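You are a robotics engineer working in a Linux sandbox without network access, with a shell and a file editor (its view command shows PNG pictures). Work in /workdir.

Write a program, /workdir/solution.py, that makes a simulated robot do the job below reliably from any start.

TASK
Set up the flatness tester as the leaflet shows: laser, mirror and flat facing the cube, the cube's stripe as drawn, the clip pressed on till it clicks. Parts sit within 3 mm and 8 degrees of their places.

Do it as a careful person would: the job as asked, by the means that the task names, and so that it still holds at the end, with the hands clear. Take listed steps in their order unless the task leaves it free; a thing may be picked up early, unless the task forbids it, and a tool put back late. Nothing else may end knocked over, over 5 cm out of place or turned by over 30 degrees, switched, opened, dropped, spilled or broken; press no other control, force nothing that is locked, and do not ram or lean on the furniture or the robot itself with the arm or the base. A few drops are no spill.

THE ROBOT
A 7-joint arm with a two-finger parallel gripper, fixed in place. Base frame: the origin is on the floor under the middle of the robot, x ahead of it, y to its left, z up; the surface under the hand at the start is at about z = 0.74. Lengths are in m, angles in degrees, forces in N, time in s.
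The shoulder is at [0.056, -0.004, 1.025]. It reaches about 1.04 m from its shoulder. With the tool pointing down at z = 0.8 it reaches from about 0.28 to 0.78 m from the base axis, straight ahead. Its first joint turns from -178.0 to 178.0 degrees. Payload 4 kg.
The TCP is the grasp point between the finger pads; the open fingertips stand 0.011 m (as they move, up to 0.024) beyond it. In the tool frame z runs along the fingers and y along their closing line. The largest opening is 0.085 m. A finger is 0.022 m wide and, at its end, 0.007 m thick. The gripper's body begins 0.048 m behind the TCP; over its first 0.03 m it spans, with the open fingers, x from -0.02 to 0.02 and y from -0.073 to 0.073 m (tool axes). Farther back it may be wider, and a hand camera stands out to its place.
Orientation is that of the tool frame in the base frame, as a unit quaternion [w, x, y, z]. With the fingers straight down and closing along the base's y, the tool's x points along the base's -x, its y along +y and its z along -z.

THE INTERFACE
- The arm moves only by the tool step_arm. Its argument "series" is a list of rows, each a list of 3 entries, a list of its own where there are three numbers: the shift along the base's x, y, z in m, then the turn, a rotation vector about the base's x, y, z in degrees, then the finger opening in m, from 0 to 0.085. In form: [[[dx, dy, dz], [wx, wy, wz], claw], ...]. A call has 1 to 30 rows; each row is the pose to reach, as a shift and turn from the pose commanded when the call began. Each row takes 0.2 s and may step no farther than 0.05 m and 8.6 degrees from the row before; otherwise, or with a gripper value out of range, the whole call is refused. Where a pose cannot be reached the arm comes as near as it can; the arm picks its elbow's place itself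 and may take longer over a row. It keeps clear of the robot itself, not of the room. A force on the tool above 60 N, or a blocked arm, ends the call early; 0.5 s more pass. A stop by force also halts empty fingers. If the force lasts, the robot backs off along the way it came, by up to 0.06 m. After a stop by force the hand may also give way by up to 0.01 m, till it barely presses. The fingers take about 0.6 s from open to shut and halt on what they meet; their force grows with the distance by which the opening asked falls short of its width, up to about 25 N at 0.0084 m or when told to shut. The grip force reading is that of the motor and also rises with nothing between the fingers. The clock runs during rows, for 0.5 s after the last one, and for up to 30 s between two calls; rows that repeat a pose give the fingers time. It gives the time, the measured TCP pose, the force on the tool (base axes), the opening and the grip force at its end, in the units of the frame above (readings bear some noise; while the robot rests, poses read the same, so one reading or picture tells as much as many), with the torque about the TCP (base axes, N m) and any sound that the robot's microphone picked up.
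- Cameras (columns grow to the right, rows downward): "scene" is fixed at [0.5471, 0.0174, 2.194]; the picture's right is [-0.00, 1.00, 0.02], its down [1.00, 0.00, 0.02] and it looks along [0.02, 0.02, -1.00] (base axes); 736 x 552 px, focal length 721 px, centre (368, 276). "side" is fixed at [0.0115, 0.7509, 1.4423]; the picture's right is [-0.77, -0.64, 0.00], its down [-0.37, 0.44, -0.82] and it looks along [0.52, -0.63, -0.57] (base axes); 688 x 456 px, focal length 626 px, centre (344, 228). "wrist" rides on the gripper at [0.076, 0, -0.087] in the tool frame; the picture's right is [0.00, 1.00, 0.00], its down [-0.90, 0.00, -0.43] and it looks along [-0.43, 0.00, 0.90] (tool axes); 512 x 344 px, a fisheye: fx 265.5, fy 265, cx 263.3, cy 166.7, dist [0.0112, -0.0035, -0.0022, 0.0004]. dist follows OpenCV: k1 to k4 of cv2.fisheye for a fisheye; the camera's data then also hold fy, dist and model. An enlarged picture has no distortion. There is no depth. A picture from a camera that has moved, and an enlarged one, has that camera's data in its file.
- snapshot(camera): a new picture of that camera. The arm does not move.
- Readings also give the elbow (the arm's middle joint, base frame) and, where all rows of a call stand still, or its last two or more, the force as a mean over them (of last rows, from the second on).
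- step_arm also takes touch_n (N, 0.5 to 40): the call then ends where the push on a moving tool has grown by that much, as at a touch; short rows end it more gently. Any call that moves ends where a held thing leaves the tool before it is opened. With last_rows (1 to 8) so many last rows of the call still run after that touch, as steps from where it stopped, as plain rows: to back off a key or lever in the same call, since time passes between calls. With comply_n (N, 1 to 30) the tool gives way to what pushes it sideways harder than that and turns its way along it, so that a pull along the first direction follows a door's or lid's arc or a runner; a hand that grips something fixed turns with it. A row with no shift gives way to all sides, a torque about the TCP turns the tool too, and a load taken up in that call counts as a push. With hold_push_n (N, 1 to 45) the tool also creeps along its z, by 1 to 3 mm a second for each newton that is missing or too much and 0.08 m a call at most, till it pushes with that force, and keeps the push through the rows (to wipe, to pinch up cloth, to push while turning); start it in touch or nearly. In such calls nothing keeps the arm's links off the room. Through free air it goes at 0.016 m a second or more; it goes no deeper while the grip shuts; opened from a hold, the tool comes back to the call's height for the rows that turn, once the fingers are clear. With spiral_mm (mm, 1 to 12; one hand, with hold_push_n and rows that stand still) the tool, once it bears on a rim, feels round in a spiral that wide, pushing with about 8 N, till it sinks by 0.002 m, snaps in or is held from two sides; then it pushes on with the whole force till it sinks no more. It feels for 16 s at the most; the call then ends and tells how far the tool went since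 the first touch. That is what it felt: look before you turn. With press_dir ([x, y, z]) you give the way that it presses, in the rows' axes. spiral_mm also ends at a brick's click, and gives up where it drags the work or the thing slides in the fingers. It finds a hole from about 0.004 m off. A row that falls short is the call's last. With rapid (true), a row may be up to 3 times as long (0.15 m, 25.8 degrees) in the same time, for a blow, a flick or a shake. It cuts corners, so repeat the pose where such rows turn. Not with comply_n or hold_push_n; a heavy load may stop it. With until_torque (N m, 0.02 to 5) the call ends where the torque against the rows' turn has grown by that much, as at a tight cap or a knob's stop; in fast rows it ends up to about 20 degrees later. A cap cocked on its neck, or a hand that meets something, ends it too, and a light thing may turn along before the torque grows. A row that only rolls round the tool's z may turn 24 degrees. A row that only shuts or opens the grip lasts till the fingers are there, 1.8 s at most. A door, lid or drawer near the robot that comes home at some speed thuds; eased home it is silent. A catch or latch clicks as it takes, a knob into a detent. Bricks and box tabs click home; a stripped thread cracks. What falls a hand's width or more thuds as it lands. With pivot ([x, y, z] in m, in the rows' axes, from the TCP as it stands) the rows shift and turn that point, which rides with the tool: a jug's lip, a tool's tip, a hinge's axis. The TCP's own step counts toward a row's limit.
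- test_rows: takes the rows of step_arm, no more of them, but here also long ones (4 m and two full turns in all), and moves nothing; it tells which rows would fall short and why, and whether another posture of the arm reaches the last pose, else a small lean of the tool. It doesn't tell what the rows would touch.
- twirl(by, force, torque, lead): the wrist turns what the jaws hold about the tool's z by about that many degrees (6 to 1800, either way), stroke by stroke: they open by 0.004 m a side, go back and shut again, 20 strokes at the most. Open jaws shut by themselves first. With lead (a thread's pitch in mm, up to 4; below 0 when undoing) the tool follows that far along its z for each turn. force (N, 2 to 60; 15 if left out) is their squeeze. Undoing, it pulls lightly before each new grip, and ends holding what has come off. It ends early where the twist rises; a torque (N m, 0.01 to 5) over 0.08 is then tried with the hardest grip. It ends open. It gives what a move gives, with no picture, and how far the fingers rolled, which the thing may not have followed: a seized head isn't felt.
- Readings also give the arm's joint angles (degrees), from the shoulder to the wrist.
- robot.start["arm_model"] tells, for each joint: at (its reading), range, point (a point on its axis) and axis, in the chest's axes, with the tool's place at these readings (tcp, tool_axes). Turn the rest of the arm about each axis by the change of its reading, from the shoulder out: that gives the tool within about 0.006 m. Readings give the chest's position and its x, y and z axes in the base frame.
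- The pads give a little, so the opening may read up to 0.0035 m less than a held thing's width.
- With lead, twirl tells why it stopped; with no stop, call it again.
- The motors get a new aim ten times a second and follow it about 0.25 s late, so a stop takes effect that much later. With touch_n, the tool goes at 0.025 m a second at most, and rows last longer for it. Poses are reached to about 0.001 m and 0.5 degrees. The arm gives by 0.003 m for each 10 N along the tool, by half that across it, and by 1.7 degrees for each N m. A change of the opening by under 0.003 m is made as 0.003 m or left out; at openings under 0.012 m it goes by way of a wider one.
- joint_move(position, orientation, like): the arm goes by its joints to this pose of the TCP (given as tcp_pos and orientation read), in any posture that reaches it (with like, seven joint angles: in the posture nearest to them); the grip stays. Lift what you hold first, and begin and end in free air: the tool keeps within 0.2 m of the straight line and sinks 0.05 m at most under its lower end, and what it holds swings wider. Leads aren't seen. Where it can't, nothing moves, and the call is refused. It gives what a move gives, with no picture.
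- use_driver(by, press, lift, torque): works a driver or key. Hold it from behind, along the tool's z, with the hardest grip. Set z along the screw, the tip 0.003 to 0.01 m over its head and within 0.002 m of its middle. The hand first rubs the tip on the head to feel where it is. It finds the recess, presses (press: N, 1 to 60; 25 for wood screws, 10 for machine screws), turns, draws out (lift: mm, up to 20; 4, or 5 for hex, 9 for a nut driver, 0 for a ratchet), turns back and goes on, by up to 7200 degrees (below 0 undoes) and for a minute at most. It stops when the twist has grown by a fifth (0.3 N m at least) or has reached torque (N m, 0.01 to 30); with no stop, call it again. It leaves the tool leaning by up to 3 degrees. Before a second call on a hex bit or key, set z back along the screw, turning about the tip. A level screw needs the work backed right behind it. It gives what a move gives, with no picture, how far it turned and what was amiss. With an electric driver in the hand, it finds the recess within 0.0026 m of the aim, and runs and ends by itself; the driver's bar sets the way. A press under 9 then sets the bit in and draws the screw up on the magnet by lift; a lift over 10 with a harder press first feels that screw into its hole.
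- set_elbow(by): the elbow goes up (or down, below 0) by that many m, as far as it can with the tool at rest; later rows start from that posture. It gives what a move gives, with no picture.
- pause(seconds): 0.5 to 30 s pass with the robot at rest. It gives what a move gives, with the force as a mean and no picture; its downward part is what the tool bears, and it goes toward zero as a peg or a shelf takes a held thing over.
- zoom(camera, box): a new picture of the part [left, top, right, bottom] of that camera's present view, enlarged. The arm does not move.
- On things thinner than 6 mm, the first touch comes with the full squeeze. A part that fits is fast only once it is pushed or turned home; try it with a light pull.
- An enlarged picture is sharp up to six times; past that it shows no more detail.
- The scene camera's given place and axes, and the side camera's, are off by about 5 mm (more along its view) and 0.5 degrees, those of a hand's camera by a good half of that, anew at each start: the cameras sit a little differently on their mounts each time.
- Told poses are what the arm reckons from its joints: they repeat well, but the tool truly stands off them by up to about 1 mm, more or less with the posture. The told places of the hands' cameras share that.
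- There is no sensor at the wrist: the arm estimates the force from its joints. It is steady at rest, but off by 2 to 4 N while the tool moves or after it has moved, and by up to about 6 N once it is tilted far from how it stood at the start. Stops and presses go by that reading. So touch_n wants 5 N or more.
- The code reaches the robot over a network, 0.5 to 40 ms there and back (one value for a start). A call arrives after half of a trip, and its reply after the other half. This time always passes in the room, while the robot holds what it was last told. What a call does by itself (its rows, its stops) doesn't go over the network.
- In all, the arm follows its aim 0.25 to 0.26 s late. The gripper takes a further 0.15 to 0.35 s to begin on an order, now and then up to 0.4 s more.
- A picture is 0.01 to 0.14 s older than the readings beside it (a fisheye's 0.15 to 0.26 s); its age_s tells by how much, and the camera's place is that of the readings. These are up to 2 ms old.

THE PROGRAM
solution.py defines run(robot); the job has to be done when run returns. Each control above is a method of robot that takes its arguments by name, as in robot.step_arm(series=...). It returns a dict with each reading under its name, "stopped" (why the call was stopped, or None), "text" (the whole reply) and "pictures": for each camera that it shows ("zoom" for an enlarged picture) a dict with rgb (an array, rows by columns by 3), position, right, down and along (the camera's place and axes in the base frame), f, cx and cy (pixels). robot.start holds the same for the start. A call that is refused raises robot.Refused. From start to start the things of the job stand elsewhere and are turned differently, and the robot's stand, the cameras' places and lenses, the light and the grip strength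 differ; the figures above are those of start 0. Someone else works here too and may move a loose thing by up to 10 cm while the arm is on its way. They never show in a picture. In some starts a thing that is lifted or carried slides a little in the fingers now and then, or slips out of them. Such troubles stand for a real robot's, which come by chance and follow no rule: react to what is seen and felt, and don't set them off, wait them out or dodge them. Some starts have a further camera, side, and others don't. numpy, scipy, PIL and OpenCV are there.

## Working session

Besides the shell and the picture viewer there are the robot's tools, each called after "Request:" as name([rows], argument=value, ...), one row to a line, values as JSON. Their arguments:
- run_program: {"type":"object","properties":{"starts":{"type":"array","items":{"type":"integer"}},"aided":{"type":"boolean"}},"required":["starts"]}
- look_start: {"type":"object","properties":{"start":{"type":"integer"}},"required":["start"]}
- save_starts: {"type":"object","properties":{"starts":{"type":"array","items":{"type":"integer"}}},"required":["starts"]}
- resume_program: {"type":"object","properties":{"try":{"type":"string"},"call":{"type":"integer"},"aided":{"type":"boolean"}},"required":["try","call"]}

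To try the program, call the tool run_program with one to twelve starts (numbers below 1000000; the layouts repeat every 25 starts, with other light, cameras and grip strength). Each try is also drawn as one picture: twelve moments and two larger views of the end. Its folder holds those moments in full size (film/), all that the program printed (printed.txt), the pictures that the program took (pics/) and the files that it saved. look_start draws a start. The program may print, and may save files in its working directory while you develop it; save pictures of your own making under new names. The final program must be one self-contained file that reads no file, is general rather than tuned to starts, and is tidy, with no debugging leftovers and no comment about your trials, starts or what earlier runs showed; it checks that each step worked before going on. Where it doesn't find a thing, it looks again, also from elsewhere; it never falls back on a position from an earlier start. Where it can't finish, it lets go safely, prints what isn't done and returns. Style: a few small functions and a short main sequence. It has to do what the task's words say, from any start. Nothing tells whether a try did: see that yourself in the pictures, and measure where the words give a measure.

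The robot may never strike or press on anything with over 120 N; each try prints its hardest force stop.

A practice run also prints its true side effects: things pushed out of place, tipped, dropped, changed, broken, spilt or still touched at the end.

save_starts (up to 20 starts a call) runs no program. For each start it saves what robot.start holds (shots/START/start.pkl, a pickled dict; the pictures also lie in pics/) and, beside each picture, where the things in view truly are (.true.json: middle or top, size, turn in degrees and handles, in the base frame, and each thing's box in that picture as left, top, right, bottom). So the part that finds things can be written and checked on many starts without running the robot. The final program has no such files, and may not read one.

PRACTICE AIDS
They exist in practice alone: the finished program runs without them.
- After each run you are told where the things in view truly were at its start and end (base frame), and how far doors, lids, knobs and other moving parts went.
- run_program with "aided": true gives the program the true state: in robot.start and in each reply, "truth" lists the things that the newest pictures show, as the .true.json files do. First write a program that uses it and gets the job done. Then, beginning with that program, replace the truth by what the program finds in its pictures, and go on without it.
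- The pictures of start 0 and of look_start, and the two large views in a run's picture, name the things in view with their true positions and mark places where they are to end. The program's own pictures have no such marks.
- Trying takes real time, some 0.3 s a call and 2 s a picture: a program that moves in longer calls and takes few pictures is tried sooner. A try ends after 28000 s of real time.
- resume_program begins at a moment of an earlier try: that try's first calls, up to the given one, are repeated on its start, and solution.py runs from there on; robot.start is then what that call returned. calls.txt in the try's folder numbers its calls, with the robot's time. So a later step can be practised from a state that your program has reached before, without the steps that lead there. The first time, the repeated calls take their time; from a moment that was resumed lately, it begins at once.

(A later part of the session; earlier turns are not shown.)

```bash
cat /tmp/a.txt /tmp/b.txt; top -bn1 | head -12
```

```text
BLOCK 1 512; HOLDER 2 272; SEAT 4 440; CRADLE 4 308; CUBE 12 512; LASER 4 292; CLIP 2 224; FACED_PLATE 4 512; CLEAR_PLATE 2 512; == start 0
slot:0/17s flat:1/29s mirr:1/2s scre:1/19s lens:1/1s seat:0/18s lase:1/36s crad:0/20s cube:1/15s clip:0/26s flat:1/20s mirr:1/2s scre:1/2s lens:0/2s
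== start 1
slot:1/15s flat:0/27s mirr:1/1s scre:1/17s lens:0/1s seat:2/18s lase:1/34s crad:0/21s cube:0/14s clip:0/26s flat:0/19s mirr:0/2s scre:0/2s lens:0/2s
== start 2
slot:0/16s flat:0/28s mirr:0/2s scre:0/18s lens:1/1s seat:1/18s lase:0/34s crad:0/21s cube:1/15s clip:0/27s flat:0/20s mirr:0/2s scre:2/2s lens holder LOST
== start 3
slot:1/16s flat:1/27s mirr:0/2s scre:0/18s lens:0/2s seat:0/19s lase:0/35s crad:0/20s cube:0/16s clip:1/29s flat:0/21s mirr:0/2s scre:1/2s lens:1/2s
== start 4
slot:0/17s flat:0/27s mirr:1/1s scre:1/18s lens:0/1s seat:1/18s lase:1/33s crad:2/20s cube:1/15s clip:1/26s flat:0/20s mirr:1/2s scre:1/2s lens:1/2s
== start 6
slot:1/17s flat:1/28s mirr:1/2s scre:0/18s lens:1/2s seat:2/19s lase:0/36s crad:2/21s cube:1/15s clip:0/26s flat:0/19s mirr:1/2s scre:1/2s lens:1/2s
== start 7
slot:1/16s flat:0/28s mirr:0/1s scre:0/18s lens:2/1s seat:1/19s lase:1/35s crad:0/21s cube:0/15s clip:0/27s flat:0/20s mirr:1/2s scre:0/2s lens:1/2s
== start 8
slot:2/17s flat:1/29s mirr#1:2/1s scre:1/17s lens:2/1s seat:0/17s lase:1/33s crad:1/20s cube:1/15s clip:1/26s flat:3/19s mirr:0/2s scre:2/2s lens:1/2s
== start 9
slot:1/15s flat:0/27s mirr:1/2s scre:0/18s lens:0/1s seat:1/18s lase:0/34s crad:0/20s cube:0/15s clip:0/28s flat:1/20s mirr:0/2s scre:0/2s lens:0/2s
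== start 10
slot:1/17s flat:1/28s mirr:0/1s scre:1/18s lens:1/1s seat:0/17s lase:6/34s crad:0/19s cube:0/15s clip:1/26s flat:0/20s mirr:0/2s scre:0/2s lens:0/2s
top - 21:38:57 up  3:59,  0 users,  load average: 3.87, 3.67, 2.81
Tasks: 85 total, 3 running, 82 sleep, 0 d-sleep, 0 stopped, 0 zombie
%Cpu(s):100.0 us,  0.0 sy,  0.0 ni,  0.0 id,  0.0 wa,  0.0 hi,  0.0 si,  0.0 st 
MiB Mem :   3984.7 total,   3166.4 free,    662.6 used,    386.7 buff/cache     
MiB Swap:      0.0 total,      0.0 free,      0.0 used.   3322.1 avail Mem 

  PID USER      PR  NI    VIRT    RES    SHR S  %CPU  %MEM     TIME+ COMMAND
 4404 agent     20   0  684008 218140  58432 R  97.7   5.3  19:58.92 python3.13
 4405 agent     20   0  686348 219992  57952 R  97.7   5.4  19:57.86 python3.13
    1 root      10 -10   66028  13740   9900 S   0.0   0.3   0:53.70 process_a+
    2 root      20   0       0      0      0 S   0.0   0.0   0:00.00 kthreadd
    3 root      20   0       0      0      0 S   0.0   0.0   0:00.00 pool_work+
```

```bash
cd /workdir; ls; ls src my; wc -l src/*.py my/dbg.py; cat my/build.sh; cat /tmp/a.txt /tmp/b.txt | tail -60; ps aux | grep python | head
```

```text
__pycache__
my
pics
runs
shots
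solution.py
src
src_v1
src_v2
start0
my:
D0.pkl
aid.py
base.py
build.sh
cal1.py
dbg.py
e1.py
e2.py
e3.py
ed.py
geo.py
lg.sh
lib.py
m1.png
m2.png
m3.png
m_block.png
m_clip.png
m_cradle.png
m_cube.png
m_holder.png
m_laser.png
m_seat.png
mont.py
mv.sh
ortho.py
parts.py
r1.py
r2.py
r3.py
t1.py
t10.py
t11.py
t12.py
t13.py
t14.py
t15.py
t16.py
t17.py
t18.py
t19.py
t2.py
t3.py
t4.py
t5.py
t6.py
t7.py
t8.py
t9.py
v1.py
v2.py
v3.py

src:
a_shapes.py
b_vision.py
c_plan.py
d_motion.py
e_bench.py
f_survey.py
g_task.py
  265 src/a_shapes.py
  197 src/b_vision.py
  164 src/c_plan.py
  117 src/d_motion.py
  104 src/e_bench.py
  142 src/f_survey.py
  407 src/g_task.py
   71 my/dbg.py
 1467 total
#!/bin/bash
cd /workdir; cat src/*.py "$@" > solution.py; python3 -m py_compile solution.py && wc -l solution.py
BLOCK 1 512; HOLDER 2 272; SEAT 4 440; CRADLE 4 308; CUBE 12 512; LASER 4 292; CLIP 2 224; FACED_PLATE 4 512; CLEAR_PLATE 2 512; == start 0
slot:0/17s flat:1/29s mirr:1/2s scre:1/19s lens:1/1s seat:0/18s lase:1/36s crad:0/20s cube:1/15s clip:0/26s flat:1/20s mirr:1/2s scre:1/2s lens:0/2s
== start 1
slot:1/15s flat:0/27s mirr:1/1s scre:1/17s lens:0/1s seat:2/18s lase:1/34s crad:0/21s cube:0/14s clip:0/26s flat:0/19s mirr:0/2s scre:0/2s lens:0/2s
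== start 2
slot:0/16s flat:0/28s mirr:0/2s scre:0/18s lens:1/1s seat:1/18s lase:0/34s crad:0/21s cube:1/15s clip:0/27s flat:0/20s mirr:0/2s scre:2/2s lens holder LOST
== start 3
slot:1/16s flat:1/27s mirr:0/2s scre:0/18s lens:0/2s seat:0/19s lase:0/35s crad:0/20s cube:0/16s clip:1/29s flat:0/21s mirr:0/2s scre:1/2s lens:1/2s
== start 4
slot:0/17s flat:0/27s mirr:1/1s scre:1/18s lens:0/1s seat:1/18s lase:1/33s crad:2/20s cube:1/15s clip:1/26s flat:0/20s mirr:1/2s scre:1/2s lens:1/2s
== start 6
slot:1/17s flat:1/28s mirr:1/2s scre:0/18s lens:1/2s seat:2/19s lase:0/36s crad:2/21s cube:1/15s clip:0/26s flat:0/19s mirr:1/2s scre:1/2s lens:1/2s
== start 7
slot:1/16s flat:0/28s mirr:0/1s scre:0/18s lens:2/1s seat:1/19s lase:1/35s crad:0/21s cube:0/15s clip:0/27s flat:0/20s mirr:1/2s scre:0/2s lens:1/2s
== start 8
slot:2/17s flat:1/29s mirr#1:2/1s scre:1/17s lens:2/1s seat:0/17s lase:1/33s crad:1/20s cube:1/15s clip:1/26s flat:3/19s mirr:0/2s scre:2/2s lens:1/2s
== start 9
slot:1/15s flat:0/27s mirr:1/2s scre:0/18s lens:0/1s seat:1/18s lase:0/34s crad:0/20s cube:0/15s clip:0/28s flat:1/20s mirr:0/2s scre:0/2s lens:0/2s
== start 10
slot:1/17s flat:1/28s mirr:0/1s scre:1/18s lens:1/1s seat:0/17s lase:6/34s crad:0/19s cube:0/15s clip:1/26s flat:0/20s mirr:0/2s scre:0/2s lens:0/2s
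== start 11
slot:1/16s flat:1/27s mirr:1/1s scre:2/17s lens:2/1s seat:1/18s lase:2/33s crad:2/19s cube:3/14s clip:0/27s flat:1/19s mirr:1/2s scre:0/2s lens:0/2s
agent     4761  0.0  0.0   4320  2688 ?        S    21:39   0:00 grep python
```

```bash
cd /workdir; cat src/a_shapes.py
```

```text
"""Sets up the flatness tester in the leaflet's order.

Parts are found and measured by fitting their edges to the hand camera's pictures. A grasp is chosen
that suits both where a part lies and where it goes; failing that, the part is first put down elsewhere.
Poses are 4 x 4 matrices in metres; the parts' drawings are in millimetres.
"""
import itertools
import re
from contextlib import suppress

import cv2
import numpy as np
from numpy.linalg import inv, norm
from scipy import ndimage
from scipy.optimize import least_squares
from scipy.spatial import ConvexHull, KDTree
from scipy.spatial.transform import Rotation

TABLE = 0.74
X, Y, UP = np.eye(3)


class Trouble(Exception):
    """A step went wrong; the text says how."""


# ---------------------------------------------------------------- poses

def frame(shift=(0, 0, 0), turn=(0, 0, 0)):
    pose = np.eye(4)
    pose[:3, :3] = Rotation.from_rotvec(turn, degrees=True).as_matrix()
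    pose[:3, 3] = shift
    return pose


def spin(yaw, x=0., y=0., z=0.):
    return frame((x, y, z), (0, 0, yaw))


def raised(pose, by):
    return frame(UP * by) @ pose


def nudged(pose, shift=(0, 0, 0), turn=(0, 0, 0), about=(0, 0, 0)):
    """The pose shifted, and turned round one of its own points, all in the base's axes."""
    point = carry(pose, np.asarray(about, float))
    return frame(point + shift, turn) @ frame(-point) @ pose


def carry(pose, points):
    return points @ np.swapaxes(pose[..., :3, :3], -1, -2) + (pose[:3, 3] if pose.ndim == 2 else pose[:, None, :3, 3])


def gap(start, end):
    """Shift and turn, in the base's axes, from one pose to another."""
    turn = Rotation.from_matrix(end[:3, :3] @ start[:3, :3].T).as_rotvec(degrees=True)
    return end[:3, 3] - start[:3, 3], turn


def levelled(pose, about):
    """An upright pose without its slight tilt."""
    return nudged(pose, turn=np.degrees(np.cross(pose[:3, 2], UP)), about=about)


def unit(v):
    return v / np.maximum(norm(v, axis=-1, keepdims=True), 1e-12)


def dot(a, b):
    return np.sum(a * b, -1)


def wrap(angle):
    return (angle + 180) % 360 - 180


# ---------------------------------------------------------------- shapes

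def box(x, y, z):
    return np.array(list(itertools.product(x, y, z)), float)


def prism(axis, span, outline):
    return np.array([np.roll([s, a, b], axis) for a, b in outline for s in span], float)


def ring(centre, radius, axis=2, n=20):
    a = np.arange(n) * 2 * np.pi / n
    return np.roll(np.c_[radius * np.cos(a), radius * np.sin(a), 0 * a], axis - 2, axis=1) + centre


def rod(x0, x1, z, radius):
    return np.vstack([ring((x, 0, z), radius, 0) for x in (x0, x1)])


def oblong(x0, x1, y0, y1, z):
    return np.array([[x0, y0, z], [x1, y0, z], [x1, y1, z], [x0, y1, z]], float)


def mirrored(solid, *axes):
    solids = [solid]
    for axis in axes:
        solids += [s * np.where(np.arange(3) == axis, -1, 1) for s in solids]
    return solids


def wall(axis, span, inner, outer, foot, top):
    """A wall that runs along x or y, with a lead-in on its inner top edge."""
    outline = [(inner, foot), (outer, foot), (outer, top), (inner + 1, top), (inner, top - 1.5)]
    return prism(axis, span, [p[::-1] for p in outline] if axis else outline)


def holes(z):
    return [(ring((x, 0, level), 3.55), normal) for x in (-11, 11) for level, normal in ((z, UP), (0, -UP))]


class Shape:
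    """Convex solids and flat marks, with sample points along every edge that a picture can show."""

    def __init__(self, solids, marks=(), step=1.):
        self.solids = [s / 1000 for s in solids]
        self.corners = np.vstack(self.solids)
        self.low, self.high = self.corners.min(0), self.corners.max(0)
        self.middle, self.radius = (self.low + self.high) / 2, norm(self.high - self.low) / 2
        hulls = [ConvexHull(s) for s in self.solids]
        self.planes = [np.unique(h.equations.round(7), axis=0) for h in hulls]
        edges = [(*h.points[np.delete(h.simplices[f], k)], h.equations[f, :3], h.equations[g, :3])
                 for h in hulls for (f, k), g in np.ndenumerate(h.neighbors)
                 if g > f and h.equations[f, :3] @ h.equations[g, :3] < .9995]
        edges += [(loop[k - 1] / 1000, loop[k] / 1000, np.array(normal), np.array(normal))
                  for loop, normal in marks for k in range(len(loop) == 2, len(loop))]
        samples = [(a + (b - a) * (k + .5) / n, unit(b - a), n1, n2) for a, b, n1, n2 in edges
                   for n in [max(1, round(norm(b - a) * 1000 / step))] for k in range(n)]
        points, along, n1, n2 = np.array(samples).transpose(1, 0, 2)
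        around = np.array([self.contains(points + 1.2e-4 * (np.cos(a) * n1 + np.sin(a) * np.cross(along, n1)))
                           for a in np.radians(np.arange(15, 360, 30))])
        flush = (around.sum(0) == 6) & ((around != np.roll(around, 1, 0)).sum(0) == 2) & (dot(n1, n2) < .85)
        keep = ~flush & ~around.all(0)
        self.points, self.along, self.n1, self.n2 = points[keep], along[keep], n1[keep], n2[keep]
        self.is_mark = dot(self.n1, self.n2) > .9995
        self.is_round = (dot(self.n1, self.n2) > .85) & ~self.is_mark
        grid = box(*np.linspace(self.low, self.high, 17)[1::2].T)
        self.inside = grid[self.contains(grid)]

    def contains(self, points):
        return np.any([(points @ p[:, :3].T + p[:, 3]).max(1) < 0 for p in self.planes], 0)

    def hides(self, points, eye):
        hidden = np.zeros(len(points), bool)
        for p in self.planes:
            a, b = p[:, :3] @ points.T + p[:, 3:] + 5e-5, (p[:, :3] @ eye + p[:, 3] + 5e-5)[:, None]
            t = a / (a - b + 1e-12)
            hidden |= np.where(a > 0, np.where(b < 0, t, 2), 0).max(0) < np.where((a <= 0) & (b > 0), t, 1).min(0)
        return hidden

    def visible(self, pose, eye, others=()):
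        """Indices of the edge points in sight of the eye, given other (shape, pose) pairs."""
        own_eye = carry(inv(pose), eye)
        front1, front2 = dot(own_eye - self.points, self.n1) > 0, dot(own_eye - self.points, self.n2) > 0
        seen = np.flatnonzero(np.where(self.is_round, front1 != front2, front1 | front2))
        seen = seen[~self.hides(self.points[seen], own_eye)]
        middle = carry(pose, self.middle)
        for shape, at in others:
            if norm(np.cross(carry(at, shape.middle) - eye, unit(middle - eye))) < shape.radius + self.radius:
                seen = seen[~shape.hides(carry(inv(at) @ pose, self.points[seen]), carry(inv(at), eye))]
        return seen

    def resting(self, up, yaw, place=(0, 0, 0)):
        """The pose in which it lies on a place with this axis of its own upward."""
        pose = spin(yaw) @ frame(turn=Rotation.align_vectors([UP], [up])[0].as_rotvec(degrees=True))
        return nudged(pose, place - np.r_[carry(pose, self.middle)[:2], carry(pose, self.corners)[:, 2].min()])

    def twins(self):
        """Its turns that fill the same box but differ in looks, beginning with no turn."""
        size, found = self.high - self.low, []
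        for turn in sorted(Rotation.create_group('O').as_rotvec(degrees=True), key=lambda t: norm(t * (2, 2, 1))):
            twin = frame(self.middle, turn) @ frame(-self.middle)
            if np.allclose(abs(twin[:3, :3]) @ size, size):
                points = KDTree(carry(twin, self.points))
                found += [twin] * all(points.query(carry(other, self.points))[0].max() > .0012 for other in found)
        return np.array(found)


# The board's places as the leaflet shows them from above, the laser at -x: x and y in mm, turn in degrees.
PLACES = {'cradle': (-98, 0, 0), 'seat': (30, 0, 0), 'flat': (30, 70, 0), 'mirror': (108, 0, -90),
          'screen': (30, -70, 0), 'lens': (-33, 0, 90)}
PINS = [carry(spin(turn, x, y), np.array([side, 0, 0])) for x, y, turn in PLACES.values() for side in (-11, 11)]
DECK = box((-139.6, 139.6), (-94.7, 94.7), (0, 16))
PRINT = [(oblong(*sides, 16), UP) for sides in ((-134.1, -19.85, -89.25, -58), (-60, 97, -.75, .75),
                                                (29.25, 30.75, -59.1, 59.1))]
GRID = [(ring(hole, radius, n=8), UP) for hole in box(range(-125, 126, 25), range(-75, 76, 25), [16])
        for radius in (1.95, 2.38) if hole[0] > -20 or hole[1] > -60]
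BOARD = Shape([DECK], PRINT + [(ring(pin + UP * 23.8, 1.65, n=10), UP) for pin in PINS], step=3)
BOARD_CLOSE = Shape([DECK], PRINT + GRID, step=1.5)
BLOCK = Shape([box((-25, 25), (-72, 72), (0, 17.7))], step=2)
HOLDER = Shape([box((-24.2, 24.2), (-11.1, 11.1), (0, 10))] + mirrored(wall(1, (-11.1, 11.1), 18.55, 24.2, 10, 34), 0)
               + mirrored(wall(0, (14.55, 18.55), 4.4, 11.1, 10, 34), 0, 1), holes(10))
SEAT = Shape([box((-18.1, 18.1), (-18.1, 18.1), (0, 19.5))] + mirrored(wall(1, (-18.1, 18.1), 12.9, 18.1, 19.5, 25.6), 0)
             + mirrored(wall(0, (-12.9, 12.9), 12.9, 18.1, 19.5, 25.6), 1), holes(19.5))
CRADLE = Shape([box((-19, 19), (-16, 16), (0, 21.4))] + mirrored(wall(0, (-19, 19), 10.35, 16, 21.4, 31.5), 1)
               + mirrored(wall(1, (16, 19), 9.45, 14, 11.5, 31.5), 0, 1), holes(21.4))
STRIPE = (carry(spin(45), oblong(-15.6, 15.6, -1.25, 1.25, 25)), UP)
CAP = [(carry(spin(turn), box([12.55], (-12.5, 12.5), [22.85])), carry(spin(turn), X)) for turn in (0, 90, 180, 270)]
CUBE = Shape([box((-12.5, 12.5), (-12.5, 12.5), (0, 25))], [STRIPE, *CAP])
LASER = Shape(mirrored(prism(1, (-12, 12), [(0, 32), (24, 32), (24, 20.7), (22, 19.5), (2, 19.5), (0, 20.7)]), 0)
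              + [rod(-19.5, 19.5, 12, 10), rod(32, 39, 12, 4)])
CLIP = Shape([box((-9, 9), (-19.55, 19.55), (22.9, 27.9))] + mirrored(box((-9, 9), (10.8, 19.55), (12.3, 22.9)), 1)
             + mirrored(prism(0, (-9, 9), [(19.55, 0), (19.55, 12.3), (16.45, 12.3), (16.45, 2), (17.55, 0)]), 1))
SLOTS = box([0], (-.057, -.019, .019, .057), [.005])
SLAB = box((-18, 18), (-4, 4), (0, 46))
FACED_PLATE = Shape([SLAB], [(ring((0, -4.1, 22), 12.5, 1, 48), (0, -1, 0))])
CLEAR_PLATE = Shape([SLAB], [(ring((0, 4.1 * side, 22), 12.5, 1, 48), (0, side, 0)) for side in (-1, 1)])


class Part:
    """A thing on the bench. It goes on `host` at `place`, sinking `depth` into it. `turns` are the turns
    about its z that leave it alike, `grip_cost` rates gripping it along its x, y and z, and `sides` are
    those of its axes that can point up when it lies loose, the usual one first."""

    def __init__(self, name, shape, host=None, place=None, depth=0., turns=(0, 180), grip_cost=(0, 0, 0),
                 sides=(UP, X, Y, -UP), colour=None):
        self.name, self.shape, self.host, self.place, self.depth = name, shape, host, place, depth
        self.turns, self.grip_cost, self.sides, self.colour = turns, grip_cost, sides, colour
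        self.pose, self.fitted, self.unsure = None, False, False        # unsure: which way round it is
        self.last_seen, self.up = None, sides[0]                        # what is known while it is lost

    def goals(self):
        return [self.host.pose @ self.place @ spin(turn) for turn in self.turns]

    def centre(self):
        return carry(self.pose, self.shape.middle)

    def lose(self):
        self.last_seen, self.up = self.centre(), self.pose[2, :3]
        self.pose, self.fitted = None, False

    def check_place(self):
        """Notes whether it sits in its place; if so, its pose is taken the way round that the leaflet has it."""
        self.fitted = False
        for turn in self.turns:
            shift, angle = gap(self.pose @ spin(turn), self.goals()[0])
            if norm(shift) < .005 and norm(angle) < 5:
                self.pose, self.fitted = self.pose @ spin(turn), True
                break
        return self.fitted


def leaflet_steps(board):
    """The parts in the order of the leaflet's steps 2 to 8."""
    def pinned(name, shape, place):
        x, y, turn = PLACES[place]
        return Part(name, shape, board, spin(turn, x / 1000, y / 1000, .016), .008, grip_cost=(0, .6, 0))

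    def plate(name, colour, faced):
        return Part(name, FACED_PLATE if faced else CLEAR_PLATE, holders[name], frame(UP * .01), .024,
                    (0,) if faced else (0, 180), (0, 2, 0), (UP, Y, -Y, X), colour)

    cradle, seat = pinned('cradle', CRADLE, 'cradle'), pinned('seat', SEAT, 'seat')
    holders = {name: pinned(name + ' holder', HOLDER, name) for name in ('flat', 'mirror', 'screen', 'lens')}
    return [cradle, seat,
            Part('cube', CUBE, seat, frame(UP * .0195), .006),
            Part('laser', LASER, cradle, frame(UP * .0194), .012, (0,), sides=(UP, X), colour='gold'),
            Part('clip', CLIP, cradle, frame(UP * .0192), .0123, grip_cost=(2, 0, 2), sides=(X, UP, Y, -UP), colour='red'),
            *holders.values(),
            plate('flat', 'gold', True), plate('mirror', 'green', True), plate('screen', 'white', False), plate('lens', 'blue', False)]
```

```bash
cd /workdir; cat src/b_vision.py
```

```text
# ---------------------------------------------------------------- pictures

# How far a fit may shift (m) and turn (degrees) a pose; the last two are in the tool's axes.
LYING = np.array([.02, .02, .0007, .2, .2, 20])
LOOSE = np.array([.005, .005, .005, 6, 6, 6])
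SLIDING = np.array([.005, .0005, .005, .1, .1, .1])
SWIVELLING = np.array([.005, .0005, .005, .1, 4, .1])
SURE, LIKELY = .55, .36                              # the agreement asked of a new find, and of a thing that stayed put
CLEARLY = 25                                         # the lead in evidence that settles a choice between poses
COLOURS = {'gold': (.45, .37, .18), 'green': (.21, .48, .31), 'blue': (.17, .31, .52), 'red': (.5, .26, .24),
           'white': (.32, .345, .335)}


def camera_pose(picture):
    axes = np.array([picture['right'], picture['down'], picture['along']]).T
    return frame(picture['position'], Rotation.from_matrix(axes).as_rotvec(degrees=True))


class View:
    """A picture with the pose of its camera and the (shape, pose) pairs that are always in its way."""

    def __init__(self, picture, pose, blinds=()):
        self.picture, self.pose, self.eye, self.rgb = picture, pose, pose[:3, 3], picture['rgb']
        self.blinds, self.slopes = blinds, None

    def project(self, points):
        lens, seen = self.picture, (points - self.eye) @ self.pose[:3, :3]
        if 'dist' in lens:
            angle = np.arctan2(norm(seen[..., :2], axis=-1, keepdims=True), seen[..., 2:])
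            bend = 1 + sum(k * angle ** (2 * i + 2) for i, k in enumerate(lens['dist']))
            flat = unit(seen[..., :2]) * angle * bend
        else:
            flat = seen[..., :2] / np.maximum(seen[..., 2:], 1e-3)
        return flat * (lens['f'], lens.get('fy', lens['f'])) + (lens['cx'] - .5, lens['cy'] - .5)

    def rays(self, pixels):
        flat = (pixels + .5 - (self.picture['cx'], self.picture['cy'])) / self.picture['f']
        return np.concatenate([flat, np.ones_like(flat[..., :1])], -1) @ self.pose[:3, :3].T

    def shows(self, pixels, border=3):
        return np.all((pixels > border) & (pixels < np.array(self.rgb.shape[1::-1]) - border), -1)

    def pixel_size(self, point):
        return norm(point - self.eye) / self.picture['f']

    def patch(self, centre, half, pixel):
        """An undistorted view aimed at a point, `half` metres to each side, `pixel` metres a pixel."""
        n, pose = 2 * int(half / pixel), self.pose.copy()
        pose[:3, 2] = unit(centre - self.eye)
        pose[:3, 0] = unit(np.cross(pose[:3, 1], pose[:3, 2]))
        pose[:3, 1] = np.cross(pose[:3, 2], pose[:3, 0])
        view = View({'rgb': None, 'f': norm(centre - self.eye) / pixel, 'cx': n / 2, 'cy': n / 2}, pose, self.blinds)
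        source = self.project(self.eye + view.rays(np.dstack(np.mgrid[:n, :n][::-1]))).astype(np.float32)
        smooth = cv2.GaussianBlur(self.rgb, (0, 0), max(.4 * pixel / self.pixel_size(centre), .3))
        view.rgb = cv2.remap(smooth, source, None, cv2.INTER_CUBIC, borderMode=cv2.BORDER_REPLICATE)
        return view

    def gradients(self):
        if self.slopes is None:
            self.slopes = gradients(self.rgb)
        return self.slopes

    def outline(self, shape, pose, others=()):
        """The edge points in the picture: their indices, pixels and normals."""
        seen = shape.visible(pose, self.eye, [*others, *self.blinds])
        pixels = self.project(carry(pose, shape.points[seen]))
        along = self.project(carry(pose, shape.points[seen] + 1e-4 * shape.along[seen])) - pixels
        ok = self.shows(pixels) & (norm(along, axis=1) > .25e-4 / self.pixel_size(pose[:3, 3]))
        return seen[ok], pixels[ok], unit(along[ok])[:, ::-1] * (1, -1)


def gradients(rgb):
    smooth = cv2.GaussianBlur(rgb.astype(np.float32), (0, 0), .8)
    level = 64 * np.sqrt(cv2.blur(smooth.mean(2), (21, 21)) + 6)[..., None]
    return cv2.Scharr(smooth, -1, 1, 0) / level, cv2.Scharr(smooth, -1, 0, 1) / level


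def edge_field(gx, gy, faint=.08):
    """Two channels that tell the edges' direction but neither their sign nor, much, their strength."""
    xx, yy, xy = dot(gx, gx), dot(gy, gy), dot(gx, gy)
    return np.dstack([xx - yy, 2 * xy]) / (xx + yy + faint ** 2)[..., None]


def edge_offsets(view, pixels, normals, reach):
    """How far along each normal the picture's nearest clear edge lies, in pixels; nan where there is none."""
    steps, along = np.arange(-reach, reach + .1, .5), normals[:, ::-1] * (1, -1)
    if not len(pixels):
        return np.zeros(0)
    lines = [(pixels[:, None] + steps[:, None] * normals[:, None] + k * along[:, None]).astype(np.float32)
             for k in (-1.5, 0, 1.5)]
    gx, gy = (sum(cv2.remap(g, line, None, cv2.INTER_LINEAR) for line in lines) / 3 for g in view.gradients())
    across, askew = (norm(gx * d[:, :1, None] + gy * d[:, 1:, None], axis=2) for d in (normals, along))
    before, here, after = across[:, :-2], across[:, 1:-1], across[:, 2:]
    peak = (here > before) & (here >= after) & (here > 2.5 * askew[:, 1:-1]) & (here > .07)
    merit = peak * np.sqrt(np.minimum(here, .4)) / (1 + (2 * steps[1:-1] / reach) ** 2)
    best = np.arange(len(pixels)), merit.argmax(1)
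    fine = .25 * (before - after)[best] / np.minimum((before - 2 * here + after)[best], -1e-9)
    return np.where(merit[best] > 0, steps[1:-1][best[1]] + fine, np.nan)


def borne_out(view, shape, pose, others):
    """For each spot of the picture where the shape should show an edge, whether it does."""
    seen, pixels, normals = view.outline(shape, pose, others)
    pixel, to_eye = view.pixel_size(pose[:3, 3]), carry(inv(pose), view.eye) - shape.points[seen]
    bevel = (dot(to_eye, shape.n1[seen]) > 0) & (dot(to_eye, shape.n2[seen]) > 0) & ~shape.is_mark[seen]
    close = abs(edge_offsets(view, pixels, normals, max(3, .0006 / pixel))) < np.maximum(.8, (.00018 + .00015 * bevel) / pixel)
    spots = np.unique(np.rint(pixels / max(1.5, .0008 / pixel)) @ (1, 1j), return_inverse=True)[1]
    return np.bincount(spots, close) > 0


def agreement(view, shape, pose, others=()):
    close = borne_out(view, shape, pose, others)
    return close.sum() / (len(close) + 5)


def evidence(view, shape, pose, others=()):
    """Unlike the agreement, this grows with the length of the edges in sight, so it can rank rival poses."""
    close = borne_out(view, shape, pose, others)
    return close.sum() - .5 * (~close).sum()


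def believed(score, pose, expected, point):
    return score > (LIKELY if norm(carry(pose, point) - carry(expected, point)) < .0025 else SURE)


def colour(view, shape, pose, others):
    """The name of the colour of a shape's +x half."""
    seen = shape.visible(pose, view.eye, [*others, *view.blinds])
    seen = seen[(shape.points[seen, 0] > 0) & ~shape.is_mark[seen]]
    pixels = view.project(carry(pose, shape.points[seen] - .002 * (shape.n1[seen] + shape.n2[seen])))
    columns, rows = np.rint(pixels[view.shows(pixels)]).astype(int).T
    rgb = np.median(view.rgb[rows, columns], 0) + 1. if len(rows) else np.ones(3)
    return min(COLOURS, key=lambda name: norm(rgb / rgb.sum() - COLOURS[name]))


def fit(view, shape, start, slack, others, reach):
    """Moves a pose till the shape's edges lie on the picture's."""
    def moved(x):
        return nudged(start, x[:3] * slack[:3], x[3:] * slack[3:], shape.middle)

    x, pixel = np.zeros(6), view.pixel_size(carry(start, shape.middle))
    for span in np.geomspace(max(reach / pixel, 3), 2.5, 6):
        seen, pixels, normals = view.outline(shape, moved(x), others)
        offsets = edge_offsets(view, pixels, normals, span)
        found = np.isfinite(offsets)
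        if found.sum() < 15:
            return start
        points, normals, offsets = shape.points[seen[found]], normals[found], offsets[found]
        slope = np.array([dot(view.project(carry(moved(x + d), points)) - pixels[found], normals)
                          for d in np.eye(6) * 1e-4]).T / 1e-4
        step = np.zeros(6)
        for _ in range(5):
            weight = 200 / len(points) / (span / 3) ** 2 / (1 + ((offsets - slope @ step) / (span / 5)) ** 2)
            step = np.linalg.solve(slope.T * weight @ slope + np.eye(6), slope.T * weight @ offsets - x)
        x += step
    return moved(x)


def search(view, shape, guesses, span, others=(), normal=UP, focus=None):
    """Slides each guessed pose over the plane with this normal, up to `span` (or, given two, across and down
    the picture); gives the best matches. `focus` is the centre and radius of a piece of the shape to go by."""
    centre, radius = focus or (np.mean([carry(pose, shape.middle) for pose in guesses], 0), shape.radius)
    pixel = max(radius / (120 if focus else 42), .7 * view.pixel_size(centre))
    patch = view.patch(centre, 1.15 * radius + np.max(span) + 4 * pixel, pixel)
    field = cv2.GaussianBlur(edge_field(*patch.gradients()), (0, 0), .6)
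    margin, matches = (np.ones(2) * span / pixel).astype(int), []
    for pose in guesses:
        _, pixels, normals = patch.outline(shape, pose, others)
        inner = patch.shows(pixels, margin + 1)
        cell, (nx, ny) = np.rint(pixels[inner]).astype(int) - margin, normals[inner].T
        stencil = np.zeros((*(len(field) - 2 * margin[::-1]), 2), np.float32)
        stencil[cell[:, 1], cell[:, 0]] = np.c_[nx * nx - ny * ny, 2 * nx * ny]
        scores = cv2.matchTemplate(field, stencil, cv2.TM_CCORR) / (dot(stencil, stencil).sum() + 20)
        _, score, _, where = cv2.minMaxLoc(scores)
        ray = patch.rays(patch.project(centre) + where - margin)
        matches.append((score, nudged(pose, patch.eye + ray * dot(centre - patch.eye, normal) / dot(ray, normal) - centre)))
    return sorted(matches, key=lambda match: -match[0])


def measure(view, shape, guesses, span, slack, others=(), **how):
    """The best fit from the guesses' best matches."""
    starts = [start for _, start in search(view, shape, guesses, span, others, **how)[:3]]
    reaches = (.0006, .0012) if 'focus' in how else (shape.radius / 40, shape.radius / 16)
    fits = [fit(view, shape, start, slack, others, reach) for start in starts for reach in reaches]
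    return max(fits, key=lambda pose: evidence(view, shape, pose, others))


def measure_leaning(view, shape, pose, span, others):
    """The best fit when the shape may be tilted any way from this pose."""
    dice, sight = np.random.default_rng(0), unit(carry(pose, shape.middle) - view.eye)
    for spread in (16, 9, 4):
        throws = dice.normal(0, spread, (10 * spread, 4))
        guesses = [nudged(pose, sight * throw[3] / 2500, throw[:3], shape.middle) for throw in throws]
        rivals = pose, measure(view, shape, [pose, *guesses], span, LOOSE, others)
        pose = max(rivals, key=lambda rival: evidence(view, shape, rival, others))
    return pose
```

```bash
cd /workdir; cat src/c_plan.py src/d_motion.py
```

```text
# ---------------------------------------------------------------- the hand and the room it needs

SHOULDER = np.array([.06, 0, 1.025])
UPPER_ARM, FOREARM, HAND_LENGTH = .4208, .3143, .3096
CAMERA = np.array([.076, 0, -.087])
HAND_BODY = [box((-40, 40), (-44, 44), (-190, -76)), box((-45, 45), (-45, 45), (-330, -190)),
             box((60, 92), (-15, 15), (-118, -79)), box((90, 103), (-15, 15), (-118, -88)),
             box((40, 88), (-50, 50), (-170, -118)), box((-61, -37), (-26, 26), (-135, -74))]
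FINGERS_DOWN = np.diag([-1., 1, -1, 1])
MARGIN = .005                                        # between an open finger and the part


def tool_pose(position, heading, pitch=0., roll=0.):
    return frame(position, (0, 0, heading)) @ frame(turn=(0, pitch, 0)) @ frame(turn=(roll, 0, 0)) @ FINGERS_DOWN


def tool_angles(pose):
    """Heading, pitch and roll of a tool pose."""
    return Rotation.from_matrix((pose @ FINGERS_DOWN)[:3, :3]).as_euler('ZYX', degrees=True)


def bearing(point):
    return np.degrees(np.arctan2(point[1] - SHOULDER[1], point[0] - SHOULDER[0]))


def tip_length(width):
    """How far the fingertips stand beyond the TCP at this opening."""
    return np.sqrt(.0575 ** 2 - (width / 2 - .0057) ** 2) - .033


def finger_boxes(width, opening):
    """The room that the fingers take between two openings, and the palm, in the tool frame (mm)."""
    inner, outer, tip = 500 * width, 500 * opening, 1000 * tip_length(width)
    finger = [box((-11, 11), (inner, outer + 8), (tip - 12, tip)), box((-11, 11), (inner, outer + 13), (tip - 38, tip - 10)),
              box((-20, 20), (inner, outer + 33), (-78, 1000 * tip_length(opening) - 35))]
    return [b for link in finger for b in mirrored(link, 1)] + [box((-20, 20), (-66, 66), (-95, -48))]


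def hand_points(width, opening):
    """Points all over the hand's surface, closest together at the fingertips."""
    points = []
    for corners in finger_boxes(width, opening) + HAND_BODY:
        low, high = corners.min(0), corners.max(0)
        step = 4.5 if high[2] > 0 else 9 if high[2] > -40 else 15
        grid = box(*(np.linspace(a, b, int(np.ceil((b - a) / step)) + 1) for a, b in zip(low, high)))
        points.append(grid[((grid == low) | (grid == high)).any(1)])
    return np.vstack(points) / 1000


def posture(tools):
    """For tool poses, with the elbow up: the wrist's distance from the shoulder, its bend and its roll."""
    x, z = tools[..., :3, 0], tools[..., :3, 2]
    arm = tools[..., :3, 3] - HAND_LENGTH * z - SHOULDER
    reach, ahead = norm(arm, axis=-1), unit(arm)
    slant = np.arccos(np.clip((reach ** 2 + FOREARM ** 2 - UPPER_ARM ** 2) / (2 * reach * FOREARM), -1, 1))[..., None]
    forearm = np.cos(slant) * ahead - np.sin(slant) * unit(UP - ahead[..., 2:] * ahead)
    bend = np.degrees(np.arccos(np.clip(dot(forearm, z), -1, 1)))
    return reach, bend, np.degrees(np.arctan2(dot(np.cross(x, forearm), z), dot(x, forearm)))


def strain(tools):
    """How awkward tool poses are for the arm; infinite where it can't take them."""
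    reach, bend, roll = posture(tools)
    cost = (np.maximum(reach - .70, 0) / .015 + np.maximum(abs(roll) - 140, 0) / 15
            + np.maximum(35 - bend, 0) / 10 + np.maximum(bend - 105, 0) / 5)
    return np.where((reach < .729) & (reach > .27) & (bend > 15) & (bend < 114) & (abs(roll) < 168), cost, np.inf)


def effort(tools):
    """How awkward tool poses are to grip or let go in, and to rise from."""
    lean = np.degrees(np.arccos(np.clip(-tools[:, 2, 2], -1, 1)))
    usable = (lean < 58) & (abs(tools[:, 2, 1]) < .6)
    costs = np.full(len(tools), np.inf)
    costs[usable] = (lean[usable] / 28) ** 2 + strain(tools[usable]) + strain(raised(tools[usable], .04)) / 2
    return costs


class Ground:
    """A map of how high things stand on the bench."""
    ORIGIN, CELL, SIZE = np.array([.1, -.8]), .002, (550, 850)

    def __init__(self, heights):
        self.heights, self.widened = heights, {}

    @classmethod
    def cells(cls, points):
        return np.clip(np.rint((points[..., :2] - cls.ORIGIN) / cls.CELL).astype(int), 0, np.array(cls.SIZE) - 1)

    @classmethod
    def disc(cls, radius):
        return cv2.getStructuringElement(cv2.MORPH_ELLIPSE, (2 * round(radius / cls.CELL) + 1,) * 2)

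    def overlap(self, points, margin):
        """How far sets of points must rise to be above all that stands within `margin` of them."""
        if margin not in self.widened:
            self.widened[margin] = cv2.dilate(self.heights, self.disc(margin))
        cells = self.cells(points)
        return (self.widened[margin][cells[..., 0], cells[..., 1]] - points[..., 2]).max(-1)


# ---------------------------------------------------------------- grasps

def grasps_across(part, axis):
    """Tool poses, in the part's frame, that close along one of its axes, and a cost for each."""
    shape, closing = part.shape, np.eye(3)[axis]
    width, sides = (shape.high - shape.low)[axis], []
    for face in (shape.low[axis] + .0003, shape.high[axis] - .0003):
        grid = box(*([face] if k == axis else np.arange(shape.low[k] + .0007, shape.high[k], .0015) for k in range(3)))
        sides.append(grid[shape.contains(grid)] - shape.middle)
    tips = box(np.arange(-36, 37, 4), [0], np.arange(-16, 20, 2)) / 1000
    poses, costs = [], []
    for angle in range(0, 360, 5):
        tool = frame(shape.middle, closing * angle) @ np.r_[np.c_[np.roll(np.eye(3), axis - 1, 0), np.zeros(3)], [[0, 0, 0, 1]]]
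        faces = [side @ tool[:3, :3] for side in sides]
        under = [(abs(f[:, 0] - tips[:, :1]) < .0105) & (f[:, 2] < tips[:, 2:] - .001) & (f[:, 2] > tips[:, 2:] - .037)
                 for f in faces]
        area = 2.25 * np.minimum(under[0].sum(1), under[1].sum(1))
        off_centre = abs(under[0] @ faces[0][:, 0]) / np.maximum(under[0].sum(1), 1)
        behind = tips[:, 2] - carry(inv(tool), shape.corners)[:, 2].min()
        for k in np.flatnonzero((area > 15) & (behind < .045)):
            grasp = tool @ frame(tips[k] - UP * tip_length(width))
            poses += [grasp, grasp @ np.diag([-1., -1, 1, 1])]
            costs += [150 / area[k] + off_centre[k] / .015 + abs(tips[k, 0]) / .03 + part.grip_cost[axis]] * 2
    return poses, costs


class Grasps:
    """All the ways to grip a part."""

    def __init__(self, part):
        found = [grasps_across(part, axis) for axis in range(3)]
        self.poses, self.costs = np.array(sum((f[0] for f in found), [])), np.array(sum((f[1] for f in found), []))
        self.axes = np.repeat(range(3), [len(f[0]) for f in found])
        self.widths = part.shape.high - part.shape.low
        self.points = [hand_points(width, min(width + 2 * MARGIN, .085)) for width in self.widths]

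    def room_cost(self, k, pose, ground):
        return crowding(ground, carry(pose @ self.poses[k], self.points[self.axes[k]]))

    def best(self, poses, ground, tool, beat):
        """The cheapest grasp that suits these poses of the part, coming from this tool pose: its cost and index."""
        turning = .3 * (1 - self.poses[:, :3, 0] @ (inv(poses[0]) @ tool)[:3, 0])
        costs, best = self.costs + turning + sum(effort(pose @ self.poses) for pose in poses), (beat, None)
        for k in np.argsort(costs):
            cost = costs[k]
            if cost >= best[0]:
                break
            for pose in poses:
                cost += self.room_cost(k, pose, ground) if cost < best[0] else 0
            best = min(best, (cost, k), key=lambda choice: choice[0])
        return best

    def shun(self, k):
        """Makes a grasp that failed, and those much like it, dearer."""
        self.costs += 1.5 * (dot(self.poses[:, :3, :3], self.poses[k, :3, :3]).sum(1) > 2.9)


def crowding(ground, points):
    """How tight the room is for the hand; infinite where it would touch something."""
    if ground.overlap(points, .002) > -.002:
        return np.inf
    return .7 * (ground.overlap(points, .006) > -.004) + .5 * (ground.overlap(points[points[:, 2] > TABLE + .05], .016) > -.012)


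# ---------------------------------------------------------------- the arm

class Arm:
    """The robot's moves and pictures, in terms of poses."""

    def __init__(self, robot):
        self.robot, self.opening, self.clicked = robot, .085, False
        self.read(robot.start)
        self.lens = robot.start['pictures']['wrist']
        self.mount = inv(self.pose) @ camera_pose(self.lens)

    def read(self, reply):
        self.reply = reply
        self.clicked |= bool(re.search('heard.*(snap|click)', reply['text']))
        w, x, y, z = reply['orientation']
        self.pose = self.aim = frame(reply['tcp_pos'], Rotation.from_quat([x, y, z, w]).as_rotvec(degrees=True))
        return reply

    def follow(self, poses, **options):
        """One call through these poses; gives why it was stopped, if it was."""
        rows = [[*(v.tolist() for v in gap(self.aim, pose)), self.opening] for pose in poses]
        stopped = self.read(self.robot.step_arm(series=rows, **options))['stopped']
        shift, turn = gap(self.pose, poses[-1])
        if not stopped and norm(self.reply['force']) > 8:
            self.aim = poses[-1]
        elif not stopped and norm(shift) < .003 and norm(turn) < 1.5:
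            self.aim = nudged(self.pose, .7 * shift, .7 * turn)     # the arm rests a little off its aim
        return stopped

    def slide(self, goal, step=.02, **options):
        """A short straight move."""
        shift, turn = gap(self.aim, goal)
        n = int(min(max(norm(shift) / step, norm(turn) / 6) + 1, 29))
        return self.follow([nudged(self.aim, shift * k / n, turn * k / n) for k in range(1, n + 1)] + [goal], **options)

    def grip(self, opening):
        self.opening = float(np.clip(opening, 0, .085))
        self.follow([self.aim] * 2)
        return self.reply['grip_width']

    def leg(self, start, goal, roll):
        """Rows from one pose to another that turn the way the wrist, now at `roll`, can go."""
        a, b = tool_angles(start), tool_angles(goal)
        expected = posture(goal)[2] - roll + bearing(goal[:3, 3]) - bearing(start[:3, 3])
        turn = np.r_[expected + wrap(b[0] - a[0] - expected), b[1:] - a[1:]]
        shift = goal[:3, 3] - start[:3, 3]
        n = int(max(norm(shift) / .042, norm(turn) / 7.5)) + 1
        return [tool_pose(start[:3, 3] + shift * k / n, *(a + turn * k / n)) for k in range(1, n + 1)]

    def route(self, goal, ground, points, radius, upright):
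        """Up, across and down, turning no farther out than `radius`, if so asked with the fingers straight down.
        Gives a cost and the rows."""
        def midway(pose):
            out = (pose[:3, 3] - SHOULDER) * (1, 1, 0)
            pose = tool_pose(pose[:3, 3], tool_angles(pose)[0]) if upright else pose
            return nudged(pose, -unit(out) * max(norm(out) - radius, 0))

        def rows(height):
            across = [raised(pose, height - pose[2, 3]) for pose in (self.pose, midway(self.pose), midway(goal), goal)]
            stops = [self.pose, *across, goal]
            rolls = [self.reply['joint angles'][6]] * 3 + [posture(stop)[2] for stop in stops[3:]]
            legs = [self.leg(a, b, roll) for a, b, roll in zip(stops, stops[1:], rolls) if norm(a - b) > 1e-4]
            return sum(legs, []) or [goal]

        level = np.array(rows(TABLE))
        swept = carry(level, points)
        rise = np.maximum(ground.overlap(swept, .016), TABLE + .035 - swept[..., 2].min(1))
        height = max(level[:, 2, 3] + rise) + .012
        path = rows(max(height, min(self.pose[2, 3], goal[2, 3])))
        reach, bend, _ = posture(np.array(path))
        out_of_range = int(reach.max() > .732) + int(bend.max() > 116)
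        return height + .002 * len(path) + out_of_range + max(50 - bend.min(), 0) / 100, path     # a straight wrist may flip

    def travel(self, goal, ground, points):
        """Goes to a pose, keeping these points of the hand and its load clear of the ground."""
        routes = [self.route(goal, ground, points, radius, upright) for radius in (1, .64, .56, .48) for upright in (False, True)]
        path = min(routes, key=lambda route: route[0])[1]
        while path:
            leg, path = path[:29], path[29:]
            stopped = self.follow(leg + leg[-1:] * (not path))
            shift, turn = gap(self.pose, leg[-1])
            if stopped or norm(shift) > .004 or norm(turn) > 2.5:
                raise Trouble(stopped or 'the arm fell short')

    def twisted(self):
        joints = self.reply['joint angles']
        return abs(joints[2]) > 80 or joints[5] < 0

    def untwist(self, goals):
        """Goes by the joints to one of these poses in free air, in the posture that the planning takes for granted."""
        for goal in goals:
            x, y, z, w = Rotation.from_matrix(goal[:3, :3]).as_quat()
            like = [float(bearing(goal[:3, 3])), 10, 0, 90, 0, 50, float(posture(goal)[2])]
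            with suppress(self.robot.Refused):
                self.read(self.robot.joint_move(position=goal[:3, 3].tolist(), orientation=[w, x, y, z], like=like))
            if not self.twisted():
                return

    def fingers(self):
        width = self.reply['grip_width']
        return Shape(finger_boxes(width + .002, width), step=50), self.pose

    def view(self, picture):
        return View(picture, self.pose @ self.mount, [self.fingers()])

    def snapshot(self):
        return self.view(self.robot.snapshot(camera='wrist')['pictures']['wrist'])

    def zoom(self, points):
        """An enlarged picture of the hand camera that takes in these points."""
        pixels = View(self.lens, self.pose @ self.mount).project(points)
        size = np.array(self.lens['rgb'].shape[1::-1])
        half = np.clip(np.ptp(pixels, axis=0).max() / 2 + 3, 43, 150)
        middle = np.clip((pixels.min(0) + pixels.max(0)) / 2, half, size - half)
        return self.view(self.robot.zoom(camera='wrist', box=np.r_[middle - half, middle + half].tolist())['pictures']['zoom'])
```

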